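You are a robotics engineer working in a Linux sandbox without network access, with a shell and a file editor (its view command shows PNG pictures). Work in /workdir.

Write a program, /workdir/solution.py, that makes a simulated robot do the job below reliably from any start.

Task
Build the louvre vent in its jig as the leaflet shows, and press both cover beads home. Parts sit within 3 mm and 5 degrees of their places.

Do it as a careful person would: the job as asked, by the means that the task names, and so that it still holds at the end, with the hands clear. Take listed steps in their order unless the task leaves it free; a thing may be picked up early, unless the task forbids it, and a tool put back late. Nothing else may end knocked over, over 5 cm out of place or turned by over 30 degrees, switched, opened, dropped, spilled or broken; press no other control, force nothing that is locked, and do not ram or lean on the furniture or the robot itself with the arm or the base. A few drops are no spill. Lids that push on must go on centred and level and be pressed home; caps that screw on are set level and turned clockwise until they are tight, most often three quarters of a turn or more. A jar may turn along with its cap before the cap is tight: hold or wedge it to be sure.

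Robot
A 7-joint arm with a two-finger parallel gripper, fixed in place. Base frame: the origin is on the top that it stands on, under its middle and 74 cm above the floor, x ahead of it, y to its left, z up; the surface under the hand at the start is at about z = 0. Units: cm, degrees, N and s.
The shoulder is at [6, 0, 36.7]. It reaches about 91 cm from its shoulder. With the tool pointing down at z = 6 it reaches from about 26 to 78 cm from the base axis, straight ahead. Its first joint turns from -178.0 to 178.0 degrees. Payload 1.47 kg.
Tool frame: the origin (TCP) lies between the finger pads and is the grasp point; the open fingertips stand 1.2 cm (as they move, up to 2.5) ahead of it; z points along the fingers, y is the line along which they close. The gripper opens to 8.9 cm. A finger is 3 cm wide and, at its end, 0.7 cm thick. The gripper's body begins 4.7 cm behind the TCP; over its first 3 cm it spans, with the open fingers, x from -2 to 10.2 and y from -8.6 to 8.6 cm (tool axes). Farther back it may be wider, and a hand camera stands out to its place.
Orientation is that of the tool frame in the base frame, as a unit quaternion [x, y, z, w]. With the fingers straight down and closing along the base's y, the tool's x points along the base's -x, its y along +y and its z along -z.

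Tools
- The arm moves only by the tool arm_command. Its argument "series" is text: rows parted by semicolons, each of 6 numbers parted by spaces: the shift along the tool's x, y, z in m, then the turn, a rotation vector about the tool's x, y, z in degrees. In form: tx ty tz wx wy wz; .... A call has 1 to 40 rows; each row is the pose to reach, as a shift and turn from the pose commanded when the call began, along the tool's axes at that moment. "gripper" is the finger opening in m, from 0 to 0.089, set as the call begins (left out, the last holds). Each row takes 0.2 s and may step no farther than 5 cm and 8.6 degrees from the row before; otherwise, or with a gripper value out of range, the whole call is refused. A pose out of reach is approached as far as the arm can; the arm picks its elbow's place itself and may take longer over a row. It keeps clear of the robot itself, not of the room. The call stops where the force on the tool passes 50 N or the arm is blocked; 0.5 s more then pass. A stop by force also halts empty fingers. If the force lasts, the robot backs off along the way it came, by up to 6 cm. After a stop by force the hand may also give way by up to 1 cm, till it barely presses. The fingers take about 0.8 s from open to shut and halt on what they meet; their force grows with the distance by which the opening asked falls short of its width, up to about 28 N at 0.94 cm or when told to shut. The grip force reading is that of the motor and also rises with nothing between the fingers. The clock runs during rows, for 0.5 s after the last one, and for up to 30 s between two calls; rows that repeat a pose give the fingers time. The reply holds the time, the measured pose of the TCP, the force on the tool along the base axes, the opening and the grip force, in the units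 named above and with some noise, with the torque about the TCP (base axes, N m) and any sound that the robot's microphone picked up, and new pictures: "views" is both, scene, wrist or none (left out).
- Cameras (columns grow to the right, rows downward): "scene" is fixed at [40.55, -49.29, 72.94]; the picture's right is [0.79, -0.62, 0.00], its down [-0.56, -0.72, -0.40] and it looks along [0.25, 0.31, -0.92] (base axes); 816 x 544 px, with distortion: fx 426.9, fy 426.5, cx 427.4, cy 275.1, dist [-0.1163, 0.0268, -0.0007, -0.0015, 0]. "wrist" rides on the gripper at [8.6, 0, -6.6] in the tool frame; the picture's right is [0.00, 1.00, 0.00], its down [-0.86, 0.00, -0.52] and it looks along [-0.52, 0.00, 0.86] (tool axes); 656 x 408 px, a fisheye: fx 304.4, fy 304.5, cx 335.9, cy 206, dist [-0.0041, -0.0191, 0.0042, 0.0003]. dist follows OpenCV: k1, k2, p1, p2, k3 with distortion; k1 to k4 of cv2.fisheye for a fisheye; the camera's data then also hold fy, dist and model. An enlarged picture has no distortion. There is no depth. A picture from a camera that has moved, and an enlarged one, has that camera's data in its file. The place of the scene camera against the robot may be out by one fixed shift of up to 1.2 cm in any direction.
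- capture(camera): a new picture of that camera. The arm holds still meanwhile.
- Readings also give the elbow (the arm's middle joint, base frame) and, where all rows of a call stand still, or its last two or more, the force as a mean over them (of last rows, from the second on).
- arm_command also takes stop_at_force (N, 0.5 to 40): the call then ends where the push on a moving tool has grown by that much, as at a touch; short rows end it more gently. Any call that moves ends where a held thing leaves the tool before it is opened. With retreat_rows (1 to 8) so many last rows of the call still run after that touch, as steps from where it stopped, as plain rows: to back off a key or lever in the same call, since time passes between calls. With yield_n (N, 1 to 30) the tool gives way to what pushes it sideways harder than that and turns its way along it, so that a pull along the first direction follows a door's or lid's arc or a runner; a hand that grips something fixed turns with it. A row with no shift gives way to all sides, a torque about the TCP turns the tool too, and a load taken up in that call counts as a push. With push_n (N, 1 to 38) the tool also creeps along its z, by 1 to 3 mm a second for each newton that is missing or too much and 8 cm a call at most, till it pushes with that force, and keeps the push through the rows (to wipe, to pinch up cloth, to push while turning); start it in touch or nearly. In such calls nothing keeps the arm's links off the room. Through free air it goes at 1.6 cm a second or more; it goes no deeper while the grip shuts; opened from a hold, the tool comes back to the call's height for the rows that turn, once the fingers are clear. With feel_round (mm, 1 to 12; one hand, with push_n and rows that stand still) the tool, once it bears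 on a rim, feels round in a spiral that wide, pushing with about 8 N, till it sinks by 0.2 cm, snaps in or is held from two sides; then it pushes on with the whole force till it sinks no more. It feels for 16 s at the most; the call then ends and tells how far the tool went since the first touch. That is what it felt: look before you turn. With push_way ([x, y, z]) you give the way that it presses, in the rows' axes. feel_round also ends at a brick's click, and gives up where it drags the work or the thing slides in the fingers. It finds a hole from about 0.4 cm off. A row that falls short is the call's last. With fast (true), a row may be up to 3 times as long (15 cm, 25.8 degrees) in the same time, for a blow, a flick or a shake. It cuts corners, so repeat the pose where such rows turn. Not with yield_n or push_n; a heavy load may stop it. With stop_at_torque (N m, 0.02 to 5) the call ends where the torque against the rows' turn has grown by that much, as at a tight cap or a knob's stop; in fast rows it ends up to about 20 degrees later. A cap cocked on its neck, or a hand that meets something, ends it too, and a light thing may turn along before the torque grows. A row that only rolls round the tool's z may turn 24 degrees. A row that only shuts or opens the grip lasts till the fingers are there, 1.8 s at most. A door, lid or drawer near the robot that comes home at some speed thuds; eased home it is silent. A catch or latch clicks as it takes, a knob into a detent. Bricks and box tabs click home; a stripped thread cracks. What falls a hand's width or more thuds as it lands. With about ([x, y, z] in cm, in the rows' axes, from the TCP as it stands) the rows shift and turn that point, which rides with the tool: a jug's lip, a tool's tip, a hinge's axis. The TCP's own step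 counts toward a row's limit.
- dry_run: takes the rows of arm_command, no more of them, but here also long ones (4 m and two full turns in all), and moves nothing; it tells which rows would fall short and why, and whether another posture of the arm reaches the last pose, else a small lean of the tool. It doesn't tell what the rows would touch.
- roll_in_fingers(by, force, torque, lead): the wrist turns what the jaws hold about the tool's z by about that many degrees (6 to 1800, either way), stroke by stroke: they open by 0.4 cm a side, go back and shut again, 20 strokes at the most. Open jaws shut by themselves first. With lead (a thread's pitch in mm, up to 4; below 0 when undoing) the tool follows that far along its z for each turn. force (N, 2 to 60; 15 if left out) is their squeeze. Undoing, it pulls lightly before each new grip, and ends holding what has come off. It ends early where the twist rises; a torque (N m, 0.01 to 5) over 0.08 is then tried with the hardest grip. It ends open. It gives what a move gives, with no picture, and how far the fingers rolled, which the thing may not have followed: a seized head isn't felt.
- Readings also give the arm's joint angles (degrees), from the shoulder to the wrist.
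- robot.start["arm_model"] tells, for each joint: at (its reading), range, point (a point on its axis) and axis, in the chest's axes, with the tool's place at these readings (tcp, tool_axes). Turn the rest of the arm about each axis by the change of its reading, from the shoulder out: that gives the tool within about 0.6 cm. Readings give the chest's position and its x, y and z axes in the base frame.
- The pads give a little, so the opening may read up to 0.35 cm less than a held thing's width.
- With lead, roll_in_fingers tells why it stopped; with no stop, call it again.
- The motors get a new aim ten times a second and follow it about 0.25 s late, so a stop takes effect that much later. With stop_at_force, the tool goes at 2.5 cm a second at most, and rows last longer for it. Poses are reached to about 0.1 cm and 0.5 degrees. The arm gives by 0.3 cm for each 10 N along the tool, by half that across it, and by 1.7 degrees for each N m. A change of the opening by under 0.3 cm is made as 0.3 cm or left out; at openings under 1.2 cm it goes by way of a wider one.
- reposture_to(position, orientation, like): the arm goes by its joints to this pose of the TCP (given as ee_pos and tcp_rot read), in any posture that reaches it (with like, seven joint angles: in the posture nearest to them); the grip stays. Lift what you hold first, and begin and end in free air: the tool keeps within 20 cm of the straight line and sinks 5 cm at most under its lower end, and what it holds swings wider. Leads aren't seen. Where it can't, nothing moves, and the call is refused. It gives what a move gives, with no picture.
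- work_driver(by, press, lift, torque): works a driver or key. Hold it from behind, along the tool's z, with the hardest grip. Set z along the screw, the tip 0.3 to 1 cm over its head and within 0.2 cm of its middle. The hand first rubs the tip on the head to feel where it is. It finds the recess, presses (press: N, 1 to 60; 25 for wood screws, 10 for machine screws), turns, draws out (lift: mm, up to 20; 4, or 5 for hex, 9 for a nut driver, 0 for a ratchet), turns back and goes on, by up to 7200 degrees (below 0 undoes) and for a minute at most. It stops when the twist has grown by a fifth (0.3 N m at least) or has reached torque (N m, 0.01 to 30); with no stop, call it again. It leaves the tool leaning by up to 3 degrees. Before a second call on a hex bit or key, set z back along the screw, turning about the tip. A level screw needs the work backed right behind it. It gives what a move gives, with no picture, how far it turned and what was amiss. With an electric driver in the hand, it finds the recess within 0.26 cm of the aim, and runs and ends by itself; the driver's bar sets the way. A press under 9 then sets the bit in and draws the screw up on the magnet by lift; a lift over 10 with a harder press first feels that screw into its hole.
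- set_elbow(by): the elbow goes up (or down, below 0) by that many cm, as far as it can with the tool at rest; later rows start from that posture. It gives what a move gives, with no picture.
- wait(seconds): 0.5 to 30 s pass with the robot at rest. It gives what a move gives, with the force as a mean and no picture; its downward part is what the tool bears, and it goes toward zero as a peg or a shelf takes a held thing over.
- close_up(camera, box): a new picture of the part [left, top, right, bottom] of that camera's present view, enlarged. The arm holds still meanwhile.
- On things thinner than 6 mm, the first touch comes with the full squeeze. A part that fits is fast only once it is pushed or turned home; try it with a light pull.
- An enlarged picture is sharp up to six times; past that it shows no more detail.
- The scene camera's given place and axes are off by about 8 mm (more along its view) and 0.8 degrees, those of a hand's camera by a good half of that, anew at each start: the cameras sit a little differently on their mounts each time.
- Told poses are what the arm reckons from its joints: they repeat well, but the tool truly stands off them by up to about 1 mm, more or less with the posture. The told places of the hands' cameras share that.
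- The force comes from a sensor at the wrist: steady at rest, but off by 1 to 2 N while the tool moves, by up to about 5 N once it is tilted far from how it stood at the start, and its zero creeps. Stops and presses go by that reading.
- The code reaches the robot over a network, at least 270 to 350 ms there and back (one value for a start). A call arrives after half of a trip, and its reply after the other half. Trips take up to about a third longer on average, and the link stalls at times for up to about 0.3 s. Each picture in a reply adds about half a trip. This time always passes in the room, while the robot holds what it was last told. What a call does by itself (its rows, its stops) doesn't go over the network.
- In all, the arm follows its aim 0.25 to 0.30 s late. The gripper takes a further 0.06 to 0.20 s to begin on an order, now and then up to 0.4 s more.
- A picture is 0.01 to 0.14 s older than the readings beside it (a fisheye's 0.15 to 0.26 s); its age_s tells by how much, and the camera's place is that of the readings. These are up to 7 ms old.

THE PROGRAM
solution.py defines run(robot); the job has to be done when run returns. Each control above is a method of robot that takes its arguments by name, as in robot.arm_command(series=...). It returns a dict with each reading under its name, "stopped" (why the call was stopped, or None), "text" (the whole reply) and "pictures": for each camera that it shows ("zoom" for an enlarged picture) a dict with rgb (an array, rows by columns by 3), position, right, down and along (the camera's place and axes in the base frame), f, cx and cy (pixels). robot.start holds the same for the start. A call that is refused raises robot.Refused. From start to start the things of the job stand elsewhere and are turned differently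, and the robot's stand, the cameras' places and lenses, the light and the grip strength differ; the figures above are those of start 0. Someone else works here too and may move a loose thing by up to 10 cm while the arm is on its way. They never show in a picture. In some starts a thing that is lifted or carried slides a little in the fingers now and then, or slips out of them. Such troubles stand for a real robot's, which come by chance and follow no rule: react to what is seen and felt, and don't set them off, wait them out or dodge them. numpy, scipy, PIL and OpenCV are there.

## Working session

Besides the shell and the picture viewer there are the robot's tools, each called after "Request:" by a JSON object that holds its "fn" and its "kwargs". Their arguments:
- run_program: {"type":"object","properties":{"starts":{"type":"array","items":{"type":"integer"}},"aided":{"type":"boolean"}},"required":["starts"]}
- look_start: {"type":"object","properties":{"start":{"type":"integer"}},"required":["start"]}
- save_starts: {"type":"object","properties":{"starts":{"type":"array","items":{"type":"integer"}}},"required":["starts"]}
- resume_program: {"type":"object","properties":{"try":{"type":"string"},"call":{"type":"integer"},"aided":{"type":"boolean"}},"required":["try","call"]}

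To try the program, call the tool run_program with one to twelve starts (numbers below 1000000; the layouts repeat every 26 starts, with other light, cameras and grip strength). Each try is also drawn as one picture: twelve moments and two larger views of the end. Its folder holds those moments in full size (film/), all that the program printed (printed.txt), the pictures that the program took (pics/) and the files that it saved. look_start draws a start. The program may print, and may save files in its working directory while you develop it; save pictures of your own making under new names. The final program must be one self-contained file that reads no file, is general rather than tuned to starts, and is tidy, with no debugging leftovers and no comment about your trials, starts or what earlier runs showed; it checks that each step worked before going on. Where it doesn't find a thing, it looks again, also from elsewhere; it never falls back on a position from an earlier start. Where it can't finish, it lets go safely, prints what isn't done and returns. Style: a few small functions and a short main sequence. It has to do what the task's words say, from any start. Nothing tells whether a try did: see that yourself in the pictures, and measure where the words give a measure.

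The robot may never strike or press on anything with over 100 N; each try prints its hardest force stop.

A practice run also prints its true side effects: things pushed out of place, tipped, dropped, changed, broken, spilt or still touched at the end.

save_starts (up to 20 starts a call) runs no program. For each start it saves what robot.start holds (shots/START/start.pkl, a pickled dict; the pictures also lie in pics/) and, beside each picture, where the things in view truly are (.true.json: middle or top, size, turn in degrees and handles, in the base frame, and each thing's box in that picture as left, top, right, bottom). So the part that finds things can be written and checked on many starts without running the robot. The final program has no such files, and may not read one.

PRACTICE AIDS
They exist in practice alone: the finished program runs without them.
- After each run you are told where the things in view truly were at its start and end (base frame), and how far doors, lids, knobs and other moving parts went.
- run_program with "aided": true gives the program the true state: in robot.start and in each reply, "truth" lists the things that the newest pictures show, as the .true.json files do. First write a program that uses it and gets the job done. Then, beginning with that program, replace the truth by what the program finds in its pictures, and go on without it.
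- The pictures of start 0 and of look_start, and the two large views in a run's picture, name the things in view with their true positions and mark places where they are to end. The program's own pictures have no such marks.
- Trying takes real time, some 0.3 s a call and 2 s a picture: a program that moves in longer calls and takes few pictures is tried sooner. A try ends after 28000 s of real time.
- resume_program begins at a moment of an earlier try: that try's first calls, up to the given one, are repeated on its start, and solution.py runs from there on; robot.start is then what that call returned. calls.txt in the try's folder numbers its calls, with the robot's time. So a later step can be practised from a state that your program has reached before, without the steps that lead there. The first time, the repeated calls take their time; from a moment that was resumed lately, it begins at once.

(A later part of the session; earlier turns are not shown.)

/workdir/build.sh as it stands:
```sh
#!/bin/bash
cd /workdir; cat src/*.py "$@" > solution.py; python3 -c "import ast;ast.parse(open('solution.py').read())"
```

```bash
cd /workdir && ./build.sh && cd dev && sed -i 's/Part(SLAT,J@s,"parked")/Part(SLAT,J@s@shift(z=4),"parked")/' mock.py && export OMP_NUM_THREADS=1 OPENBLAS_NUM_THREADS=1 && (timeout 560 python3 p2.py slat 0 3 4 9 14 5 12 > /tmp/a0 2>&1 & timeout 560 python3 p2.py slat 21 23 25 13 1 24 19 > /tmp/a1 2>&1; wait); cat /tmp/a0 /tmp/a1 | grep -v MOCK | sed 's/ ~[0-9]\( \|$\)/ /g; s/ ~[0-9]\( \|$\)/ /g; s/there is no way to take the [a-z]* from where it lies/NOWAY/g; s/ \(si\|en\|be\):[^ ]*//g' | cut -c1-230
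```

```text
0 PARK[ 30. -22.] sl:0.9 PARK[39. -1.] sl:1.9(t75>42) sl:1.5 sl:0.0 sl:0.0 sl:0.0 sl:0.5 PARK[36.  3.] sl:1.6(t90>40) 38s
3 sl:0.9 PARK[39.  7.] sl:2.7(t75>42) ~3[3s] sl:1.5 sl:0.0 sl:0.0 sl:0.0 sl:1.0 PARK[25. -1.] sl:1.9(t75>42) ~2[2s] ~1 44s
4 sl:0.9 PARK[39.  7.] sl:3.2(t75>42) sl:1.5 sl:0.0 sl:0.0 sl:0.0 sl:1.0 PARK[36.  3.] sl:1.9(t75>42) ~3[2s] PARK[ 7. -4.] 42s
9 sl:0.9 PARK[39.  3.] sl:1.9(t75>42) sl:1.5 sl:0.0 sl:0.0 sl:0.0 sl:0.5 PARK[39.  3.] sl:1.9(t75>42) 43s
14 sl:0.9 PARK[39.  3.] sl:1.9(t75>42) sl:1.5 sl:0.0 sl:0.0 sl:0.0 sl:1.0 PARK[22. -1.] sl:1.9(t75>42) 42s
5 sl:0.9 PARK[39. -1.] sl:1.9(t75>42) sl:1.5 sl:0.0 sl:0.0 sl:0.0 sl:0.5 PARK[36.  3.] sl:1.6(t90>40) 39s
12 sl:0.9 PARK[39. -1.] sl:1.5 sl:1.5 sl:0.0 sl:0.0 sl:0.0 sl:0.5 PARK[36.  3.] sl:0.0 34s
21 sl:0.9 PARK[22. -1.] sl:1.9(t75>42) sl:1.5 sl:0.5 sl:1.6(t13>40) sl:2.1(t13>40) sl:0.5 PARK[36. -1.] sl:1.6(t90>40) 35s
23 sl:0.0 PARK[39.  7.] sl:4.9(t60>30) PARK[22.  5.] sl:1.9(t15>42) sl:1.5 sl:0.0 sl:0.0 sl:0.0 sl:4.0(t30>60) PARK[25.  3.] sl:2.4(t75>75) PARK[25.  3.] sl:2.4(t75>75) PARK[25.  3.] sl:2.4(t75>75) PARK[25.  3.] sl:2.4(t75>75) PAR
25 PARK[  6. -23.] sl:0.9 PARK[39. -1.] sl:1.5 sl:1.5 sl:0.0 sl:0.0 sl:0.0 sl:0.5 PARK[39. -1.] sl:0.0 37s
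13 sl:0.9 PARK[39. -1.] sl:1.9(t75>42) sl:1.5 sl:0.0 sl:0.0 sl:0.0 sl:0.5 PARK[36.  3.] sl:1.6(t90>40) PARK[ 0. -4.] PARK[ 0. -4.] 45s
1 sl:0.9 PARK[22. -1.] sl:2.9(t75>42)x ~2[3s] sl:1.5 sl:0.0 sl:0.0 sl:0.0 sl:1.0 PARK[29. -1.] sl:0.5 47s
24 sl:0.9 PARK[39.  7.] sl:1.5 sl:1.5 sl:0.0 sl:0.0 sl:0.0 sl:0.5 PARK[36.  7.] sl:0.0 ~3[2s] 36s
19 sl:0.9 PARK[39.  3.] sl:1.9(t75>42) sl:1.5 sl:0.0 sl:0.0 sl:0.0 sl:1.0 PARK[22. -1.] sl:1.9(t75>42) ~2[2s] 39s
```

```bash
cd /workdir && ls && cat build.sh && wc -l src/*.py && cat src/00_head.py src/10_shapes.py
```

```text
build.sh
dev
pics
runs
shots
solution.py
src
start0
#!/bin/bash
cd /workdir; cat src/*.py "$@" > solution.py; python3 -c "import ast;ast.parse(open('solution.py').read())"
  118 src/00_head.py
  130 src/10_shapes.py
  249 src/20_arm.py
  257 src/30_vision.py
  242 src/40_scene.py
  259 src/50_plan.py
  239 src/60_work.py
   33 src/70_main.py
 1527 total
"""Builds the louvre vent in its jig: two sides, two ends, six slats, two cover beads.

Lengths are in cm, angles in degrees, poses are 4x4 matrices. The jig's frame has x to the
right (toward the slat rack), y away from the robot and z up. A part's frame lies in the
middle of its top face, with x along it and y across it.
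"""
from contextlib import suppress
from functools import cache
from itertools import compress, islice, product

import cv2
import numpy as np
from scipy.optimize import least_squares, minimize
from scipy.spatial.transform import Rotation

inv = np.linalg.inv
norm = np.linalg.norm


class Trouble(Exception):
    """A step did not work out."""


class NoWay(Trouble):
    """The arm cannot reach a part in the way that is needed."""


# ---------------------------------------------------------------- frames

def shift(x=0.0, y=0.0, z=0.0):
    pose = np.eye(4)
    pose[:3, 3] = x, y, z
    return pose


def turn(x=0.0, y=0.0, z=0.0):
    """The rotation by the vector (x, y, z)."""
    pose = np.eye(4)
    pose[:3, :3] = Rotation.from_rotvec([x, y, z], degrees=True).as_matrix()
    return pose


def offset(six):
    return shift(*six[:3]) @ turn(*six[3:])


def difference(a, b):
    """The shift and rotation vector that lead from pose a to pose b, in a's axes."""
    d = inv(a) @ b
    return np.r_[d[:3, 3], Rotation.from_matrix(d[:3, :3]).as_rotvec(degrees=True)]


def path(poses, spacing=2.0):
    """The poses with others filled in on the straight ways between them."""
    filled = [poses[0]]
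    for a, b in zip(poses, poses[1:]):
        d = difference(a, b)
        n = int(max(1, np.ceil(norm(d[:3]) / spacing), np.ceil(norm(d[3:]) / 8)))
        filled += [a @ offset(d * k / n) for k in range(1, n + 1)]
    return filled


def apply(pose, points):
    return np.asarray(points) @ pose[:3, :3].T + pose[:3, 3]


def heading(pose):
    return np.degrees(np.arctan2(pose[1, 0], pose[0, 0]))


# ---------------------------------------------------------------- boxes

def box(x0, x1, y0, y1, z0, z1):
    """A box as the pose of its middle and its half sizes."""
    low, high = np.array([x0, y0, z0]), np.array([x1, y1, z1])
    return shift(*(low + high) / 2), abs(high - low) / 2


def moved(pose, boxes, grow=0.0):
    return [(pose @ middle, half + grow) for middle, half in boxes]


def skin(boxes, spacing):
    """Points all over the faces of boxes."""
    points = []
    for middle, half in boxes:
        axes = [np.linspace(-1, 1, 1 + int(np.ceil(2 * h / spacing))) for h in half]
        grid = np.stack(np.meshgrid(*axes), -1).reshape(-1, 3)
        points.append(apply(middle, grid[abs(grid).max(1) == 1] * half))
    return np.vstack(points)


def distances(points, boxes, most=3.0):
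    """Each point's distance to the nearest box, up to a most; below 0 inside one."""
    flat = points.reshape(-1, 3)
    low, high, least = flat.min(0), flat.max(0), np.full(len(flat), most)
    for middle, half in boxes:
        span = abs(middle[:3, :3]) @ half
        if np.maximum(low - middle[:3, 3] - span, middle[:3, 3] - span - high).max() < most:
            out = abs(middle[:3, :3].T @ (flat - middle[:3, 3]).T) - half[:, None]
            least = np.minimum(least, norm(np.maximum(out, 0), axis=0) + np.minimum(out.max(0), 0))
    return least.reshape(points.shape[:-1])


def clearance(points, boxes):
    return distances(points, boxes, 1.0).min()


def hidden(eye, points, boxes):
    """Which of the points lie behind or in one of the boxes, as seen from the eye."""
    behind = np.zeros(len(points), bool)
    for middle, half in boxes:
        start = (eye - middle[:3, 3]) @ middle[:3, :3]
        ray = (points - eye) @ middle[:3, :3] + 1e-9
        a, b = (-half - start) / ray, (half - start) / ray
        enter, leave = np.minimum(a, b).max(1), np.maximum(a, b).min(1)
        behind |= (enter < leave) & (enter < 1) & (enter > 0)
    return behind


# ---------------------------------------------------------------- the kit's shapes

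UP = np.array([0.0, 0.0, 1.0])
LEAN = 40
SEATS = 3.1 * np.arange(2.5, -3, -1)
SOCKET, PEG, FLOOR = 11.2, 4.65, 0.75


def unit(vectors):
    return vectors / norm(vectors, axis=-1, keepdims=True)


def level(corners, z):
    return np.array([[x, y, z] for x, y in corners])


def rectangle(x, y, z):
    return level([(x, y), (-x, y), (-x, -y), (x, -y)], z)


def circle(x, y, z, radius):
    angles = np.radians(np.arange(0, 360, 22.5))
    return level(zip(x + radius * np.cos(angles), y + radius * np.sin(angles)), z)


def mark(corners, face=UP):
    """A line on a face, as edges: their two ends and the normals of the two faces there."""
    return [(a, b, face, face) for a, b in zip(corners, corners[1:])]


def loft(*rings):
    """The edges of a body, from its counter-clockwise sections, top first."""
    walls = [unit(np.cross(low - high, np.roll(high, -1, 0) - high))
             for high, low in zip(rings, rings[1:])]
    faces, edges = [0 * rings[0] + UP, *walls, 0 * rings[0] - UP], []
    for ring, above, below in zip(rings, faces, faces[1:]):
        edges += zip(ring, np.roll(ring, -1, 0), above, below)
    for high, low, wall in zip(rings, rings[1:], walls):
        edges += zip(high, low, np.roll(wall, 1, 0), wall)
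    return edges


def prism(corners, top, bottom):
    return loft(level(corners, top), level(corners, bottom))


def bevelled(x, y, height, bevel):
    return loft(rectangle(x - bevel, y - bevel, 0), rectangle(x, y, -bevel),
                rectangle(x, y, bevel - height), rectangle(x - bevel, y - bevel, -height))


def rim(x, y, z, radius):
    ring = circle(x, y, z, radius)
    return mark([*ring, ring[0]])


class Shape:
    """A thing's edges, sampled for fitting to pictures, and boxes that it fills."""

    def __init__(self, name, tint, size, edges, boxes, spacing=0.06, gaps=()):
        self.name, self.tint, self.size, self.boxes = name, tint, np.array(size), boxes
        samples = []
        for a, b, *faces in edges:
            count = max(2, int(norm(np.subtract(b, a)) / spacing))
            step = np.subtract(b, a) / count
            samples += [[a + k * step, step, *faces] for k in range(1, count)]
        self.corners = np.array(list(product((-0.5, 0.5), (-0.5, 0.5), (-1, 0)))) * self.size
        self.samples = np.array([sample for sample in samples if not gaps or clearance(sample[0], gaps) > 0])


def side_shape(hand):
    """A side whose slats lean toward +x and whose grooves open toward hand * y."""
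    socket = np.array([(0.495, 1.1), (0.675, 0.35), (-0.675, 0.35), (-0.495, 1.1)])
    edges = prism([(12.7, 1.1), *socket + (SOCKET, 0), *socket - (SOCKET, 0), (-12.7, 1.1),
                   (-12.7, -1.1), (12.7, -1.1)], 0, -4)
    edges += rim(PEG, 0, 0, 0.322) + rim(-PEG, 0, 0, 0.322)
    slope = np.tan(np.radians(LEAN))
    for x in SEATS:
        edges += mark(level([(x + 0.99, 1.1), (x + 0.99, 0.45), (x + 1.9, 0.45)], 0))
        for wall in (x + 1.11, x + 1.96):
            edges += mark([(wall - z * slope, 1.1, -z) for z in (0.4, 3)], (0, 1, 0))
    mouths = [box(x + 0.95, x + 2.1, 1, 1.2, -0.1, 0.1) for x in SEATS]
    cores = [(-12.7, 12.7, -1.1, 0.35), (-10.5, 10.5, 0.35, 1.1), (11.9, 12.7, 0.35, 1.1),
             (-12.7, -11.9, 0.35, 1.1)]
    shape = Shape("side", "wood", (25.4, 2.2, 4), edges,
                  [box(a, b, hand * c, hand * d, -4, 0) for a, b, c, d in cores], gaps=mouths)
    shape.samples[..., 1] *= hand
    return shape


def end_shape():
    half = np.array([(5.98, -0.9), (5.98, -0.45), (6.7, -0.64), (6.7, 0.64), (5.98, 0.45), (5.98, 0.9)])
    return Shape("end", "wood", (13.4, 1.8, 4), prism([*half, *-half], 0, -4),
                 [box(-5.98, 5.98, -0.9, 0.9, -4, 0), box(-6.7, 6.7, -0.5, 0.5, -4, 0)])


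def jig_shape():
    wall = np.array([(8, -10.4), (15, -10.4), (15, 10.4), (8, 10.4), (8, 8.23), (12.76, 8.23),
                     (12.76, -8.23), (8, -8.23)])
    edges = prism(wall, 1.62, FLOOR) + prism(-wall, 1.62, FLOOR)
    edges += loft(rectangle(15, 10.4, FLOOR), rectangle(15, 10.4, 0.05))
    edges += loft(rectangle(10.08, 5.92, 1.15), rectangle(10.08, 5.92, FLOOR))
    boxes, seams = [box(-15, 15, -10.4, 10.4, 0, FLOOR), box(-10.08, 10.08, -5.92, 5.92, 0, 1.15)], []
    for x, y in product((-1, 1), (-1, 1)):
        edges += rim(13.91 * x, 9.31 * y, 1.7, 0.335)
        boxes += [box(12.76 * x, 15 * x, 0, 10.4 * y, 0, 1.62), box(8 * x, 15 * x, 8.23 * y, 10.4 * y, 0, 1.62)]
        seams += [box(14.9 * x, 16 * x, 0, 11 * y, 0.6, 0.9), box(8 * x, 16 * x, 10.3 * y, 11 * y, 0.6, 0.9)]
    return Shape("jig", "grey", (30, 20.8, 0), edges, boxes, 0.12, seams)


SIDES = {hand: side_shape(hand) for hand in (-1, 1)}
PLAIN_SIDE = Shape("side", "wood", (25.4, 2.2, 4), loft(rectangle(12.7, 1.1, 0), rectangle(12.7, 1.1, -4)),
                   [box(-12.7, 12.7, -1.1, 1.1, -4, 0)])
END, JIG = end_shape(), jig_shape()
BEAD = Shape("bead", "bead", (25.4, 2.2, 1), bevelled(12.7, 1.1, 1, 0.1),
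             [box(-12.6, 12.6, -1.03, 1.03, -0.95, -0.05)])
PEG_TIPS = np.array([(-PEG, 0, -1.7), (PEG, 0, -1.7)])
SLAT = Shape("slat", "slat", (13.2, 0.6, 4), bevelled(6.6, 0.3, 4, 0.13),
             [box(-6.5, 6.5, -0.22, 0.22, -3.92, -0.08)])
LEAFLET = Shape("leaflet", "other", (42, 19.3, 26.5), loft(rectangle(21, 0.15, 26.5), rectangle(21, 9.65, 0)),
                [(shift(y=9.65 * s) @ turn(x=20 * s) @ shift(y=-1.5 * s, z=14.1), np.array([21, 1.5, 14]))
                 for s in (-1, 1)], 0.5)

# What is screwed to the bench beside the jig, and the wall behind it, in the jig's frame.
SLOTS = [shift(21.8 + 3.5 * k, 5, 0.5) @ turn(z=90) for k in range(6)]
RACK = [box(max(19.2, 18.7 + 3.5 * k), min(41.9, 21.4 + 3.5 * k), -3.2, 13.2, 0, 1.7) for k in range(7)]
RESTS = [box(-40.6, -32.4, y - 0.8, y + 0.8, 0, 1.1) for y in (-3.5, 13.5)]
WALL = box(-150, 150, 33.5, 60, 0, 150)
```

```bash
cd /workdir && cat src/20_arm.py
```

```text
# ---------------------------------------------------------------- the robot's shape

DOWN = turn(x=180)
SHOULDER = np.array([6.0, 0.0])
GIVE = 0.03  # cm for each newton along the tool
POLE = box(-12.5, -6.5, 14.5, 20.5, 10, 100)
STAND = [box(-13.6, 13.6, -12.8, 21.8, 7, 10), box(-8, 8, -8, 8, 0, 7),
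         box(-1, 12.5, -6.5, 6.5, 10, 28), box(-2, 14, -8, 8, 28, 44), POLE,
         *[(turn(z=angle), np.array([12, 4, 2])) for angle in range(0, 180, 36)]]
BENCH = box(-150, 150, -150, 150, -20, 0)
BODY = [box(-2.2, 2.2, -5.3, 5.3, -9, -4.7), box(-3.8, 3.8, -5.3, 5.3, -16, -9),
        box(-4.5, 4.5, -4.5, 4.5, -29, -16), box(-6.5, -2, -2, 2, -12, -6),
        box(7, 11, -2.3, 2.3, -10, -5.6), box(3, 8, -0.7, 0.7, -13.5, -9)]


def fingertip(opening):
    """How far the fingertips stand ahead of the TCP."""
    return np.sqrt(36 - ((opening - 1.5) / 2) ** 2) - 3.53


def finger_boxes(opening):
    tip, pad = fingertip(opening), opening / 2
    steps = [(1.5, 0, 0.7, 1.8, 0), (1.5, 0, 1.3, 3.7, 1.8), (1.6, 0, 2.3, 5.2, 3.7),
             (1.6, 0, 3.4, 6.2, 5.2), (1.2, 0, 4.9, 8.5, 6.2)]
    return [box(-x, x, s * (pad + a), s * min(pad + b, 8.6), tip - back, tip - front)
            for x, a, b, back, front in steps for s in (-1, 1)]


def hand_boxes(opening):
    return finger_boxes(opening) + BODY


@cache
def hand_skin(opening):
    return np.vstack([skin(finger_boxes(opening), 0.8), skin(BODY, 1.6)])


# ---------------------------------------------------------------- kinematics

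class Kinematics:
    """The arm's joints, for many postures at once."""

    def __init__(self, start):
        model, chest = start["arm_model"], np.array(start["chest position"])
        self.zero, self.range = np.array(model["at"]), np.array(model["range"])
        self.points, axes = np.array(model["point"]) + chest, np.array(model["axis"])
        self.axes = axes / norm(axes, axis=1, keepdims=True)
        self.tool = shift(*(model["tcp"] + chest))
        self.tool[:3, :3] = Rotation.from_matrix(np.transpose(model["tool_axes"])).as_matrix()

    def forward(self, postures):
        """The tool's poses, and a point on and the direction of each joint's axis."""
        poses = np.tile(np.eye(4), (len(postures), 1, 1))
        points, axes = [], []
        for point, axis, angles in zip(self.points, self.axes, (postures - self.zero).T):
            points.append(poses[:, :3, :3] @ point + poses[:, :3, 3])
            axes.append(poses[:, :3, :3] @ axis)
            joint = np.tile(np.eye(4), (len(postures), 1, 1))
            joint[:, :3, :3] = Rotation.from_rotvec(np.outer(np.radians(angles), axis)).as_matrix()
            joint[:, :3, 3] = point - joint[:, :3, :3] @ point
            poses = poses @ joint
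        return poses @ self.tool, np.stack(points, 1), np.stack(axes, 1)

    def solve(self, goals, postures, rounds=40):
        """Postures near the given ones that reach the goals, and how awkward each is."""
        low, high = self.range[:, 0] + 4, self.range[:, 1] - 4
        postures = np.clip(postures, low, high)
        for _ in range(rounds):
            poses, points, axes = self.forward(postures)
            twist = Rotation.from_matrix(goals[:, :3, :3] @ poses[:, :3, :3].transpose(0, 2, 1))
            error = np.hstack([goals[:, :3, 3] - poses[:, :3, 3], 20 * twist.as_rotvec()])
            rates = np.concatenate([np.cross(axes, poses[:, None, :3, 3] - points), 20 * axes], 2)
            ease = np.clip(np.minimum(postures - low, high - postures) / 15, 0.05, 1)
            ease[:, 2] *= 0.3
            eased = rates * ease[..., None]
            step = eased @ np.linalg.solve(rates.transpose(0, 2, 1) @ eased + 0.5 * np.eye(6),
                                           error[..., None])
            step = np.degrees(step[..., 0])
            step *= np.minimum(1, 15 / (abs(step).max(1, keepdims=True) + 1e-9))
            postures = np.clip(postures + step, low, high)
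        return postures, np.where(abs(error).max(1) < 0.05, self.awkwardness(postures), np.inf)

    def awkwardness(self, postures):
        """Grows near a joint's limit, a stretched elbow or a straight wrist."""
        room = np.minimum(postures - self.range[:, 0], self.range[:, 1] - postures)
        return (np.clip(1 - room / 14, 0, 1).sum(1) * 3 + abs(postures[:, 2]) / 60
                + abs(postures[:, 4]) / 120 + np.clip((55 - postures[:, 3]) / 10, 0, 4)
                + np.clip(1 - abs(postures[:, 5]) / 14, 0, 1))

    def postures(self, goals):
        """For each goal a few elbow-up postures with their awkwardness, the handiest first."""
        goals, seeds = np.array(goals), []
        for goal in goals:
            wrist = goal[:2, 3] - 24 * goal[:2, 2] - SHOULDER
            bearing = np.degrees(np.arctan2(wrist[1], wrist[0]))
            for twist in (0, -100, 100):
                roll = (bearing - heading(goal) - twist + 180) % 360 - 180
                seeds.append([bearing, 10, 0, 130, twist, 40, roll])
        postures, cost = self.solve(np.repeat(goals, 3, 0), np.array(seeds))
        order = cost.reshape(-1, 3).argsort(1) + 3 * np.arange(len(goals))[:, None]
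        return postures[order], cost[order]

    def follow(self, posture, goals):
        """The postures along a way of the tool, or None where the arm cannot follow it."""
        postures = [posture]
        for goal in goals:
            found, cost = self.solve(goal[None], postures[-1][None], 15)
            if not np.isfinite(cost[0]):
                return None
            postures.append(found[0])
        return np.array(postures)


# ---------------------------------------------------------------- moving the arm

LEVERS = np.radians([55, 55, 40, 45, 25, 30, 14])  # about how far the hand goes for a degree of each joint
SCATTER = np.array([20, 20, 0, 20, 15, 25, 50])  # how far off the direct way a detour is sought
FOLDED = np.array([180, 180, 180, 150, 180, 110, 180])  # up to here the arm stays clear of itself


def between(a, b, spacing):
    """Postures on the straight way from one to another."""
    return np.linspace(a, b, 2 + int(norm((b - a) * LEVERS) / spacing))


class Arm:
    """The robot's controls, in terms of poses in the base frame."""

    def __init__(self, robot):
        self.robot, self.kinematics = robot, Kinematics(robot.start)
        self.load, self.snaps, self.random = [], 0, np.random.default_rng(0)
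        self.note(robot.start)
        self.aim = self.tcp

    def note(self, reply):
        self.tcp = shift(*reply["ee_pos"])
        self.tcp[:3, :3] = Rotation.from_quat(reply["tcp_rot"]).as_matrix()
        self.joints, self.opening = np.array(reply["joint angles"]), reply["gripper_width"]
        self.force, self.stopped = np.array(reply["ft_force"]), reply["stopped"]
        self.snaps += "snap" in reply["text"].partition("heard:")[2]

    def rows(self, poses, **options):
        """Passes through the poses, one in each row; tells whether it got to the last."""
        for first in range(0, len(poses), 40):
            some = poses[first:first + 40]
            rows = [difference(self.aim, pose) / [100, 100, 100, 1, 1, 1] for pose in some]
            series = "; ".join(" ".join(f"{v:.6f}" for v in row) for row in rows)
            self.note(self.robot.arm_command(series=series, **options))
            if self.stopped:
                self.aim = min(path([self.aim] + some, 0.04), key=lambda pose: norm(pose - self.tcp))
                return False
            self.aim = some[-1]
        return True

    def line(self, goals, spacing=2.0, **options):
        """Goes straight from goal to goal."""
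        return self.rows(path([self.aim, *goals], spacing)[1:] + [goals[-1]], **options)

    def move(self, *goals):
        if not self.line(goals) or norm(difference(self.tcp, goals[-1])[:3]) > 1:
            raise Trouble(f"the hand was stopped ({self.stopped})")

    def touch(self, goals, force=6, spacing=0.3):
        """Feels its way through the goals; tells how far short of the last the tool has stayed."""
        self.line(goals, spacing, stop_at_force=force)
        return norm(difference(self.tcp, goals[-1])[:3])

    def push(self, direction, force):
        """Presses in a direction of the base frame."""
        self.rows([self.aim] * 6, push_n=force, push_way=(direction @ self.aim[:3, :3]).tolist())
        self.aim = shift(*GIVE * force * direction) @ self.tcp

    def grip(self, opening):
        self.rows([self.aim] * 3, gripper=min(opening, 8.9) / 100)

    def rest(self):
        self.note(self.robot.wait(seconds=0.5))

    def limb_room(self, postures, boxes):
        """How much room the forearm and the elbow have in each of the postures."""
        joints = self.kinematics.forward(postures)[1]
        forearm = joints[:, 5] + np.linspace(0, 0.8, 5)[:, None, None] * (joints[:, 3] - joints[:, 5])
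        return np.minimum(distances(forearm, boxes, 9).min(0) - 5.5, distances(joints[:, 2], [POLE], 12) - 9)

    def room(self, postures, boxes):
        """How much room the arm, the hand and its load have in each of the postures."""
        hand = skin(hand_boxes(self.opening) + self.load, 2.5)
        points = np.array([apply(pose, hand) for pose in self.kinematics.forward(postures)[0]])
        return np.minimum(distances(points, boxes).min(1), self.limb_room(postures, boxes))

    def ranked(self, goals, penalties):
        """The reachable goals' numbers, each with a posture, the handiest first."""
        postures, costs = self.kinematics.postures(goals)
        costs += abs(postures - self.joints).max(2) / 200 + np.array(penalties)[:, None]
        for k, seed in zip(*np.unravel_index(np.argsort(costs, None), costs.shape)):
            if np.isfinite(costs[k, seed]):
                yield k, postures[k, seed]

    def swings_freely(self, a, b, boxes):
        """Whether the arm keeps its distance between two postures; near a tight one it may keep less."""
        room = self.room(between(a, b, 2), boxes)
        growth = 0.2 * np.arange(len(room)) - 0.5
        needed = np.minimum(room[0] + growth, room[-1] + growth[::-1])
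        return (room >= np.clip(needed, min(0.5, room[0], room[-1]), 2)).all()

    def route(self, posture, boxes):
        """A chain of free swings to a posture. Where one is not enough, trees of them grow from both ends."""
        if self.swings_freely(self.joints, posture, boxes):
            return [self.joints, posture]
        trees, (low, high) = ([[self.joints]], [[posture]]), self.kinematics.range.T
        for scale in np.linspace(0.3, 2, 1000):
            stop = self.joints + self.random.uniform() * (posture - self.joints)
            stop = np.clip(stop + scale * self.random.normal(0, SCATTER), low + 10, np.minimum(high - 10, FOLDED))
            if self.room(stop[None], boxes) > 2.5:
                chains = [min(tree, key=lambda chain: norm((chain[-1] - stop) * LEVERS)) for tree in trees]
                linked = [self.swings_freely(chain[-1], stop, boxes) for chain in chains]
                if all(linked):
                    return self.shortened(chains[0] + [stop] + chains[1][::-1], boxes)
                for tree, chain in compress(zip(trees, chains), linked):
                    tree.append(chain + [stop])
        raise Trouble("there is no free way for the hand")

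    def shortened(self, chain, boxes):
        if len(chain) < 3:
            return chain
        skip = next((k for k in range(len(chain) - 1, 1, -1) if self.swings_freely(chain[0], chain[k], boxes)), 1)
        return chain[:1] + self.shortened(chain[skip:], boxes)

    def travel(self, goal, posture, boxes):
        """Swings the tool through free air to a goal, in the given posture."""
        route = self.route(posture, boxes)
        stops = [stop for a, b in zip(route, route[1:]) for stop in between(a, b, 55)[1:]]
        for pose, stop in zip([*self.kinematics.forward(np.array(stops))[0][:-1], goal], stops):
            self.swing(pose, stop)
        self.rest()

    def swing(self, goal, posture):
        """Goes to a goal by the joints or, if the robot refuses that, along the same way by rows."""
        quaternion = Rotation.from_matrix(goal[:3, :3]).as_quat()
        try:
            self.note(self.robot.reposture_to(position=goal[:3, 3].tolist(), like=posture.tolist(),
                                              orientation=quaternion.tolist()))
        except self.robot.Refused:
            return self.move(*self.kinematics.forward(between(self.joints, posture, 3))[0][1:-1], goal)
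        self.aim = self.tcp if self.stopped else goal
        if self.stopped:
            raise Trouble(f"the arm was stopped on its way ({self.stopped})")
```

```bash
cd /workdir && cat src/30_vision.py
```

```text
# ---------------------------------------------------------------- pictures

TINTS = {"bench": (0, 0), "grey": (0.33, 0.025), "slat": (0.68, -0.01), "wood": (1.05, 0),
         "bead": (0.8, 0.14), "other": (0.3, -0.2)}


def camera_pose(picture):
    pose = shift(*picture["position"])
    axes = np.transpose([picture["right"], picture["down"], picture["along"]])
    pose[:3, :3] = Rotation.from_matrix(axes).as_matrix()
    return pose


def sample(image, pixels):
    """The image's values at an array of pixel positions."""
    flat = pixels.reshape(len(pixels), -1, 2).astype(np.float32)
    values = cv2.remap(image, flat, None, cv2.INTER_LINEAR, borderMode=cv2.BORDER_CONSTANT)
    return values.reshape(*pixels.shape[:-1], -1)


class View:
    """A picture without distortion. The camera's true place is its told one times `error`."""

    def __init__(self, picture, error, blockers):
        self.told, self.error, self.blockers = camera_pose(picture), error, blockers
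        self.f, self.centre = picture["f"], np.array([picture["cx"], picture["cy"]])
        self.image = np.log(cv2.GaussianBlur(picture["rgb"].astype(np.float32), (0, 0), 0.9) + 12)
        self.size = np.array(self.image.shape[1::-1])

    def pose(self):
        return self.told @ self.error

    def project(self, points, nudge=np.eye(4)):
        seen = apply(inv(self.pose() @ nudge), points)
        return self.f * seen[..., :2] / np.maximum(seen[..., 2:], 0.1) + self.centre

    def tint(self):
        """Each pixel's warmth and redness, which hardly change with the light's strength."""
        red, green, blue = cv2.split(np.log(np.exp(self.image) - 8))
        return np.dstack([red - blue, red - green - 0.43 * (red - blue)])

    def kinds(self, bench):
        """For each pixel how much it looks like each tint."""
        tint = self.tint() - np.float32(bench)
        tint[..., 0] = np.clip(tint[..., 0], 0, 1.1)
        odds = [np.exp(-0.5 * (((tint - np.float32(mean)) / np.float32([0.12, 0.04])) ** 2).sum(2))
                for mean in TINTS.values()]
        return np.dstack(odds) / (sum(odds) + 1e-12)[..., None]

    def free(self):
        """A mask that is 0 where the robot or the leaflet is in the way."""
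        mask = np.ones(self.image.shape[:2], np.uint8)
        for block in moved(np.eye(4), self.blockers, 0.7):
            self.paint(mask, skin([block], 3), 0)
        return mask[..., None]

    def paint(self, canvas, points, value):
        """Fills the outline of the points on a canvas that spans the picture."""
        points = points[apply(inv(self.pose()), points)[:, 2] > 3]
        if len(points):
            pixels = 8 * self.project(points) * len(canvas) / self.size[1]
            cv2.fillConvexPoly(canvas, cv2.convexHull(pixels.astype(np.int32)), value, shift=3)
        return canvas

    def directions(self, blur):
        """The edges' directions, with their angles doubled so that their sign drops out."""
        x, y = (cv2.Sobel(self.image, cv2.CV_32F, k, 1 - k, scale=1 / 8) for k in (1, 0))
        field = np.dstack([(x * x - y * y).sum(2), 2 * (x * y).sum(2)])
        field /= (x * x + y * y).sum(2, keepdims=True) + 0.05 ** 2
        return cv2.GaussianBlur(field, (0, 0), blur)

    def edges(self, shape, pose, boxes):
        """The shape's edge points in sight, their normals in the picture, and how surely each shows."""
        points, along, *faces = shape.samples.transpose(1, 0, 2)
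        eye = self.pose()[:3, 3]
        ray = unit(apply(inv(pose), eye) - points)
        one, two = ((face * ray).sum(1) for face in faces)
        fold = (faces[0] * faces[1]).sum(1)
        end_grain = np.minimum(abs(faces[0][:, 0]), abs(faces[1][:, 0])) > 0.6
        smooth = (np.minimum(one, two) > 0) & ((fold > 0.9) | end_grain) & (fold < 0.999)
        pixels = self.project(apply(pose, points))
        run = self.project(apply(pose, points + along)) - pixels
        seen = (np.maximum(one, two) > 0.05) & ~smooth & (abs(pixels - self.size / 2) < self.size / 2 - 6).all(1)
        seen &= np.diff(np.cumsum(seen * norm(run, axis=1)) // 3, prepend=0) > 0
        seen[seen] = ~hidden(eye, apply(pose, points[seen] + 0.03 * (faces[0] + faces[1])[seen]),
                             self.blockers + boxes + moved(pose, shape.boxes))
        inner = (np.minimum(one, two) > 0) & (fold < 0.999)
        normals = unit(run[:, ::-1] * [1, -1] + 1e-12)
        outward = self.project(apply(pose, points + 0.05 * (faces[0] + faces[1]))) - pixels
        normals[(normals * outward).sum(1) < 0] *= -1
        return points[seen], normals[seen], np.where(inner[seen], 0.15, 1)

    def nearest_edges(self, pixels, normals, reach, patch=None):
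        """How far along each normal the likeliest edge lies, and how clear it is (0 to 1).

        With a `patch`, a picture of where some tint is, only the way out of that counts as an edge.
        """
        steps = np.arange(-np.ceil(2 * reach) - 2, np.ceil(2 * reach) + 3)
        lines = pixels[:, None] + steps[:, None] * normals[:, None]
        aside = 1.5 * normals[:, None, ::-1] * [1, -1]
        image = self.image if patch is None else patch
        profile = sum(sample(image, np.clip(lines + k * aside, 0, self.size - 1)) for k in (-1, 0, 1))
        slope = np.gradient(profile, axis=1) / 3
        slope = norm(slope if patch is None else np.minimum(slope, 0), axis=2)
        left, middle, right = slope[:, :-2], slope[:, 1:-1], slope[:, 2:]
        clear = np.where((middle > left) & (middle >= right), middle ** 2 / (middle ** 2 + 0.04 ** 2), 0)
        best = np.arange(len(pixels)), (clear * np.exp(-0.5 * (steps[1:-1] / reach) ** 2)).argmax(1)
        bend = np.minimum(left[best] + right[best] - 2 * middle[best], -1e-6)
        return steps[1:-1][best[1]] + np.clip((left[best] - right[best]) / bend / 2, -1, 1), clear[best]


# ---------------------------------------------------------------- finding things roughly

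CELL = 0.5


def bench_tint(views):
    """The tint of the bench, which is the bluest of the large things in sight."""
    tints = np.vstack([view.tint()[:400:4, ::4].reshape(-1, 2) for view in views])
    return np.median(tints[abs(tints[:, 0] - np.percentile(tints[:, 0], 15)) < 0.13], 0)


class Chart:
    """The tints of a square of the bench as the views show them from above."""

    def __init__(self, views, bench, middle, reach):
        steps = np.arange(-reach, reach, CELL)
        self.places = np.dstack(np.meshgrid(middle[0] + steps, middle[1] + steps))
        self.views, self.kinds = views, [view.kinds(bench) * view.free() for view in views]
        self.blue = self.layer(0)["bench"]

    def layer(self, height):
        points = np.dstack([self.places, np.full(self.places.shape[:2], height)])
        total = sum(sample(kinds, view.project(points)) for view, kinds in zip(self.views, self.kinds))
        return dict(zip(TINTS, cv2.split(total / (total.sum(2, keepdims=True) + 0.2))))

    def bare(self, points):
        """Whether the bench was seen to be bare under the points."""
        return sample(self.blue, (points[:, :2] - self.places[0, 0]) / CELL).mean() > 0.7

    def best(self, tint, length, width, height, taken=()):
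        """The best match for a rectangle of that tint on the blue bench: its score and pose."""
        layer = self.layer(height)
        inside = layer[tint] - layer["bench"]
        for pose, size in taken:
            local = (self.places - pose[:2, 3]) @ unit(pose[:2, :2].T).T
            inside[(abs(local) < np.array(size[:2]) / 2 + 0.6).all(2)] = -0.3
        around = np.minimum(layer["bench"] * 2, 1) - layer["other"]
        count = int(np.hypot(length + 6, width + 6) / CELL / 2)
        grid = CELL * np.dstack(np.meshgrid(*[np.arange(-count, count + 1)] * 2))
        matches = []
        for angle in range(0, 180, 3):
            local = abs(grid @ turn(z=angle)[:2, :2]) - (length / 2, width / 2)
            core, near = (np.clip(0.5 + (out - local) / CELL, 0, 1).prod(2) for out in (0, 2))
            score = (cv2.filter2D(inside, -1, core / core.sum(), borderType=cv2.BORDER_CONSTANT) + 0.5 *
                     cv2.filter2D(around, -1, (near - core) / (near - core).sum(), borderType=cv2.BORDER_CONSTANT))
            cell = np.unravel_index(score.argmax(), score.shape)
            matches.append((score[cell], shift(*self.places[cell], height) @ turn(z=angle)))
        return max(matches, key=lambda match: match[0])


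def likeness(view, bench, tint, known):
    """A small picture that is 1 where the view shows the tint, outside the known outlines, else below 0."""
    kinds = dict(zip(TINTS, cv2.split(view.kinds(bench) * view.free())))
    for corners in known:
        view.paint(kinds[tint], corners, 0)
    field = 1.4 * kinds[tint] - 0.6 * kinds["bench"] - 0.4 * (sum(kinds.values()) > 0.5)
    return cv2.resize(np.float32(field), None, fx=0.5, fy=0.5, interpolation=cv2.INTER_AREA)


def match_outline(views, fields, shape, guess):
    """The pose near the guess in which the shape's outline covers most of the fields, and that sum."""
    middle = shift(z=-shape.size[2] / 2)

    def loss(x):
        corners = apply(guess @ middle @ offset(x) @ inv(middle), shape.corners)
        return -sum(field.ravel() @ view.paint(np.zeros_like(field), corners, 1).ravel()
                    for view, field in zip(views, fields))

    x = np.zeros(6)
    for scale in (1, 0.4):
        simplex = x + scale * np.vstack([np.zeros(6), np.diag([1.5, 1, 1, 15, 3, 4])])
        x = minimize(loss, x, method="Nelder-Mead", options=dict(initial_simplex=simplex, maxfev=200)).x
    return guess @ middle @ offset(x) @ inv(middle), -loss(x)


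# ---------------------------------------------------------------- fitting edges

def rates(view, pose, points, with_camera=False):
    """How the points move in the picture with the six (or twelve) unknowns of a fit."""
    here = view.project(apply(pose, points))
    nudges = [offset(0.01 * axis) for axis in np.eye(6)]
    there = [view.project(apply(pose @ nudge, points)) for nudge in nudges]
    there += [view.project(apply(pose, points), nudge) for nudge in nudges if with_camera]
    return here, (np.array(there) - here) / 0.01


def search(views, shape, pose, spread, boxes):
    """The pose on a grid around the given one whose edges match the pictures best."""
    chosen = np.argsort(np.array(spread) * [1, 1, 1, 0.02, *[shape.size[0] / 150] * 2])[-3:]
    grid = np.zeros((15 ** 3, 6))
    grid[:, chosen] = list(product(np.linspace(-2, 2, 15), repeat=3))
    score, edges = -0.004 * (grid ** 2).sum(1), [view.edges(shape, pose, boxes) for view in views]
    for view, (points, normals, _) in zip(views, edges):
        if len(points) > 20:
            every = 1 + len(points) // 400
            here, change = rates(view, pose, points[::every])
            x, y = normals[::every].T
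            step = norm(change, axis=2).mean(1) * spread * 4 / 14
            field = view.directions(max(1.0, 0.5 * step.max()))
            found = sample(field, here + np.tensordot(grid * spread, change, 1))
            match = (found * np.c_[x * x - y * y, 2 * x * y]).sum(2).mean(1)
            score += match / max(match.max(), 0.02) * len(points) / sum(len(seen[0]) for seen in edges)
    return pose @ offset(grid[score.argmax()] * spread)


def adjust(views, shape, guess, pose, spread, boxes, reaches, patches=None):
    """Draws the shape's edges from a pose onto those that lie within the reaches (pixels) of them."""
    firmness = 1 / np.array(spread) ** 2
    for reach in reaches:
        slack = np.r_[difference(guess, pose), difference(np.eye(4), views[0].error)][:len(firmness)]
        matrix, pull, found, sought = np.diag(firmness), -firmness * slack, 0, 10
        for view, patch in zip(views, patches or [None] * len(views)):
            points, normals, sure = view.edges(shape, pose, list(boxes))
            if len(points):
                here, change = rates(view, pose, points, len(firmness) > 6)
                gap, clear = view.nearest_edges(here, normals, reach, patch)
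                across, weight = (change * normals).sum(2), 0.2 * clear / (1 + (2 * gap / reach) ** 2) ** 2
                if patches:
                    weight *= (sure == 1) * (3 / reach) ** 2
                matrix += (across * weight) @ across.T
                pull += (across * weight) @ gap
                found, sought = found + sure @ ((clear > 0.15) & (abs(gap) < 1.5)), sought + sure.sum()
        step = np.linalg.solve(matrix, pull)
        pose = pose @ offset(step[:6])
        if len(step) > 6:
            views[0].error[:] = views[0].error @ offset(step[6:])
    return pose, found / sought


def fit(views, shape, guess, spread, boxes=(), camera_spread=()):
    """Fits a shape's edges to the views. Gives its pose and the share of the edges found.

    `spread` tells how far the guess may be off. With `camera_spread`, the camera's error,
    which the views share, is corrected as well.
    """
    pose = search(views, shape, guess, spread, list(boxes))
    return adjust(views, shape, guess, pose, [*spread, *camera_spread], boxes, (5, 4, 3, 2, 2, 1.5, 1.5))


def refit(views, shape, guess, spread, bench, boxes=()):
    """Like `fit`, for a part that may have slid farther: its tint leads the way to its outline."""
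    patches = [cv2.GaussianBlur(view.kinds(bench)[..., list(TINTS).index(shape.tint)], (0, 0), 1.5) for view in views]
    pose = adjust(views, shape, guess, guess, spread, boxes, (40, 30, 20, 14, 10, 7, 5), patches)[0]
    return adjust(views, shape, guess, pose, spread, boxes, (4, 3, 2, 2, 1.5, 1.5))
```

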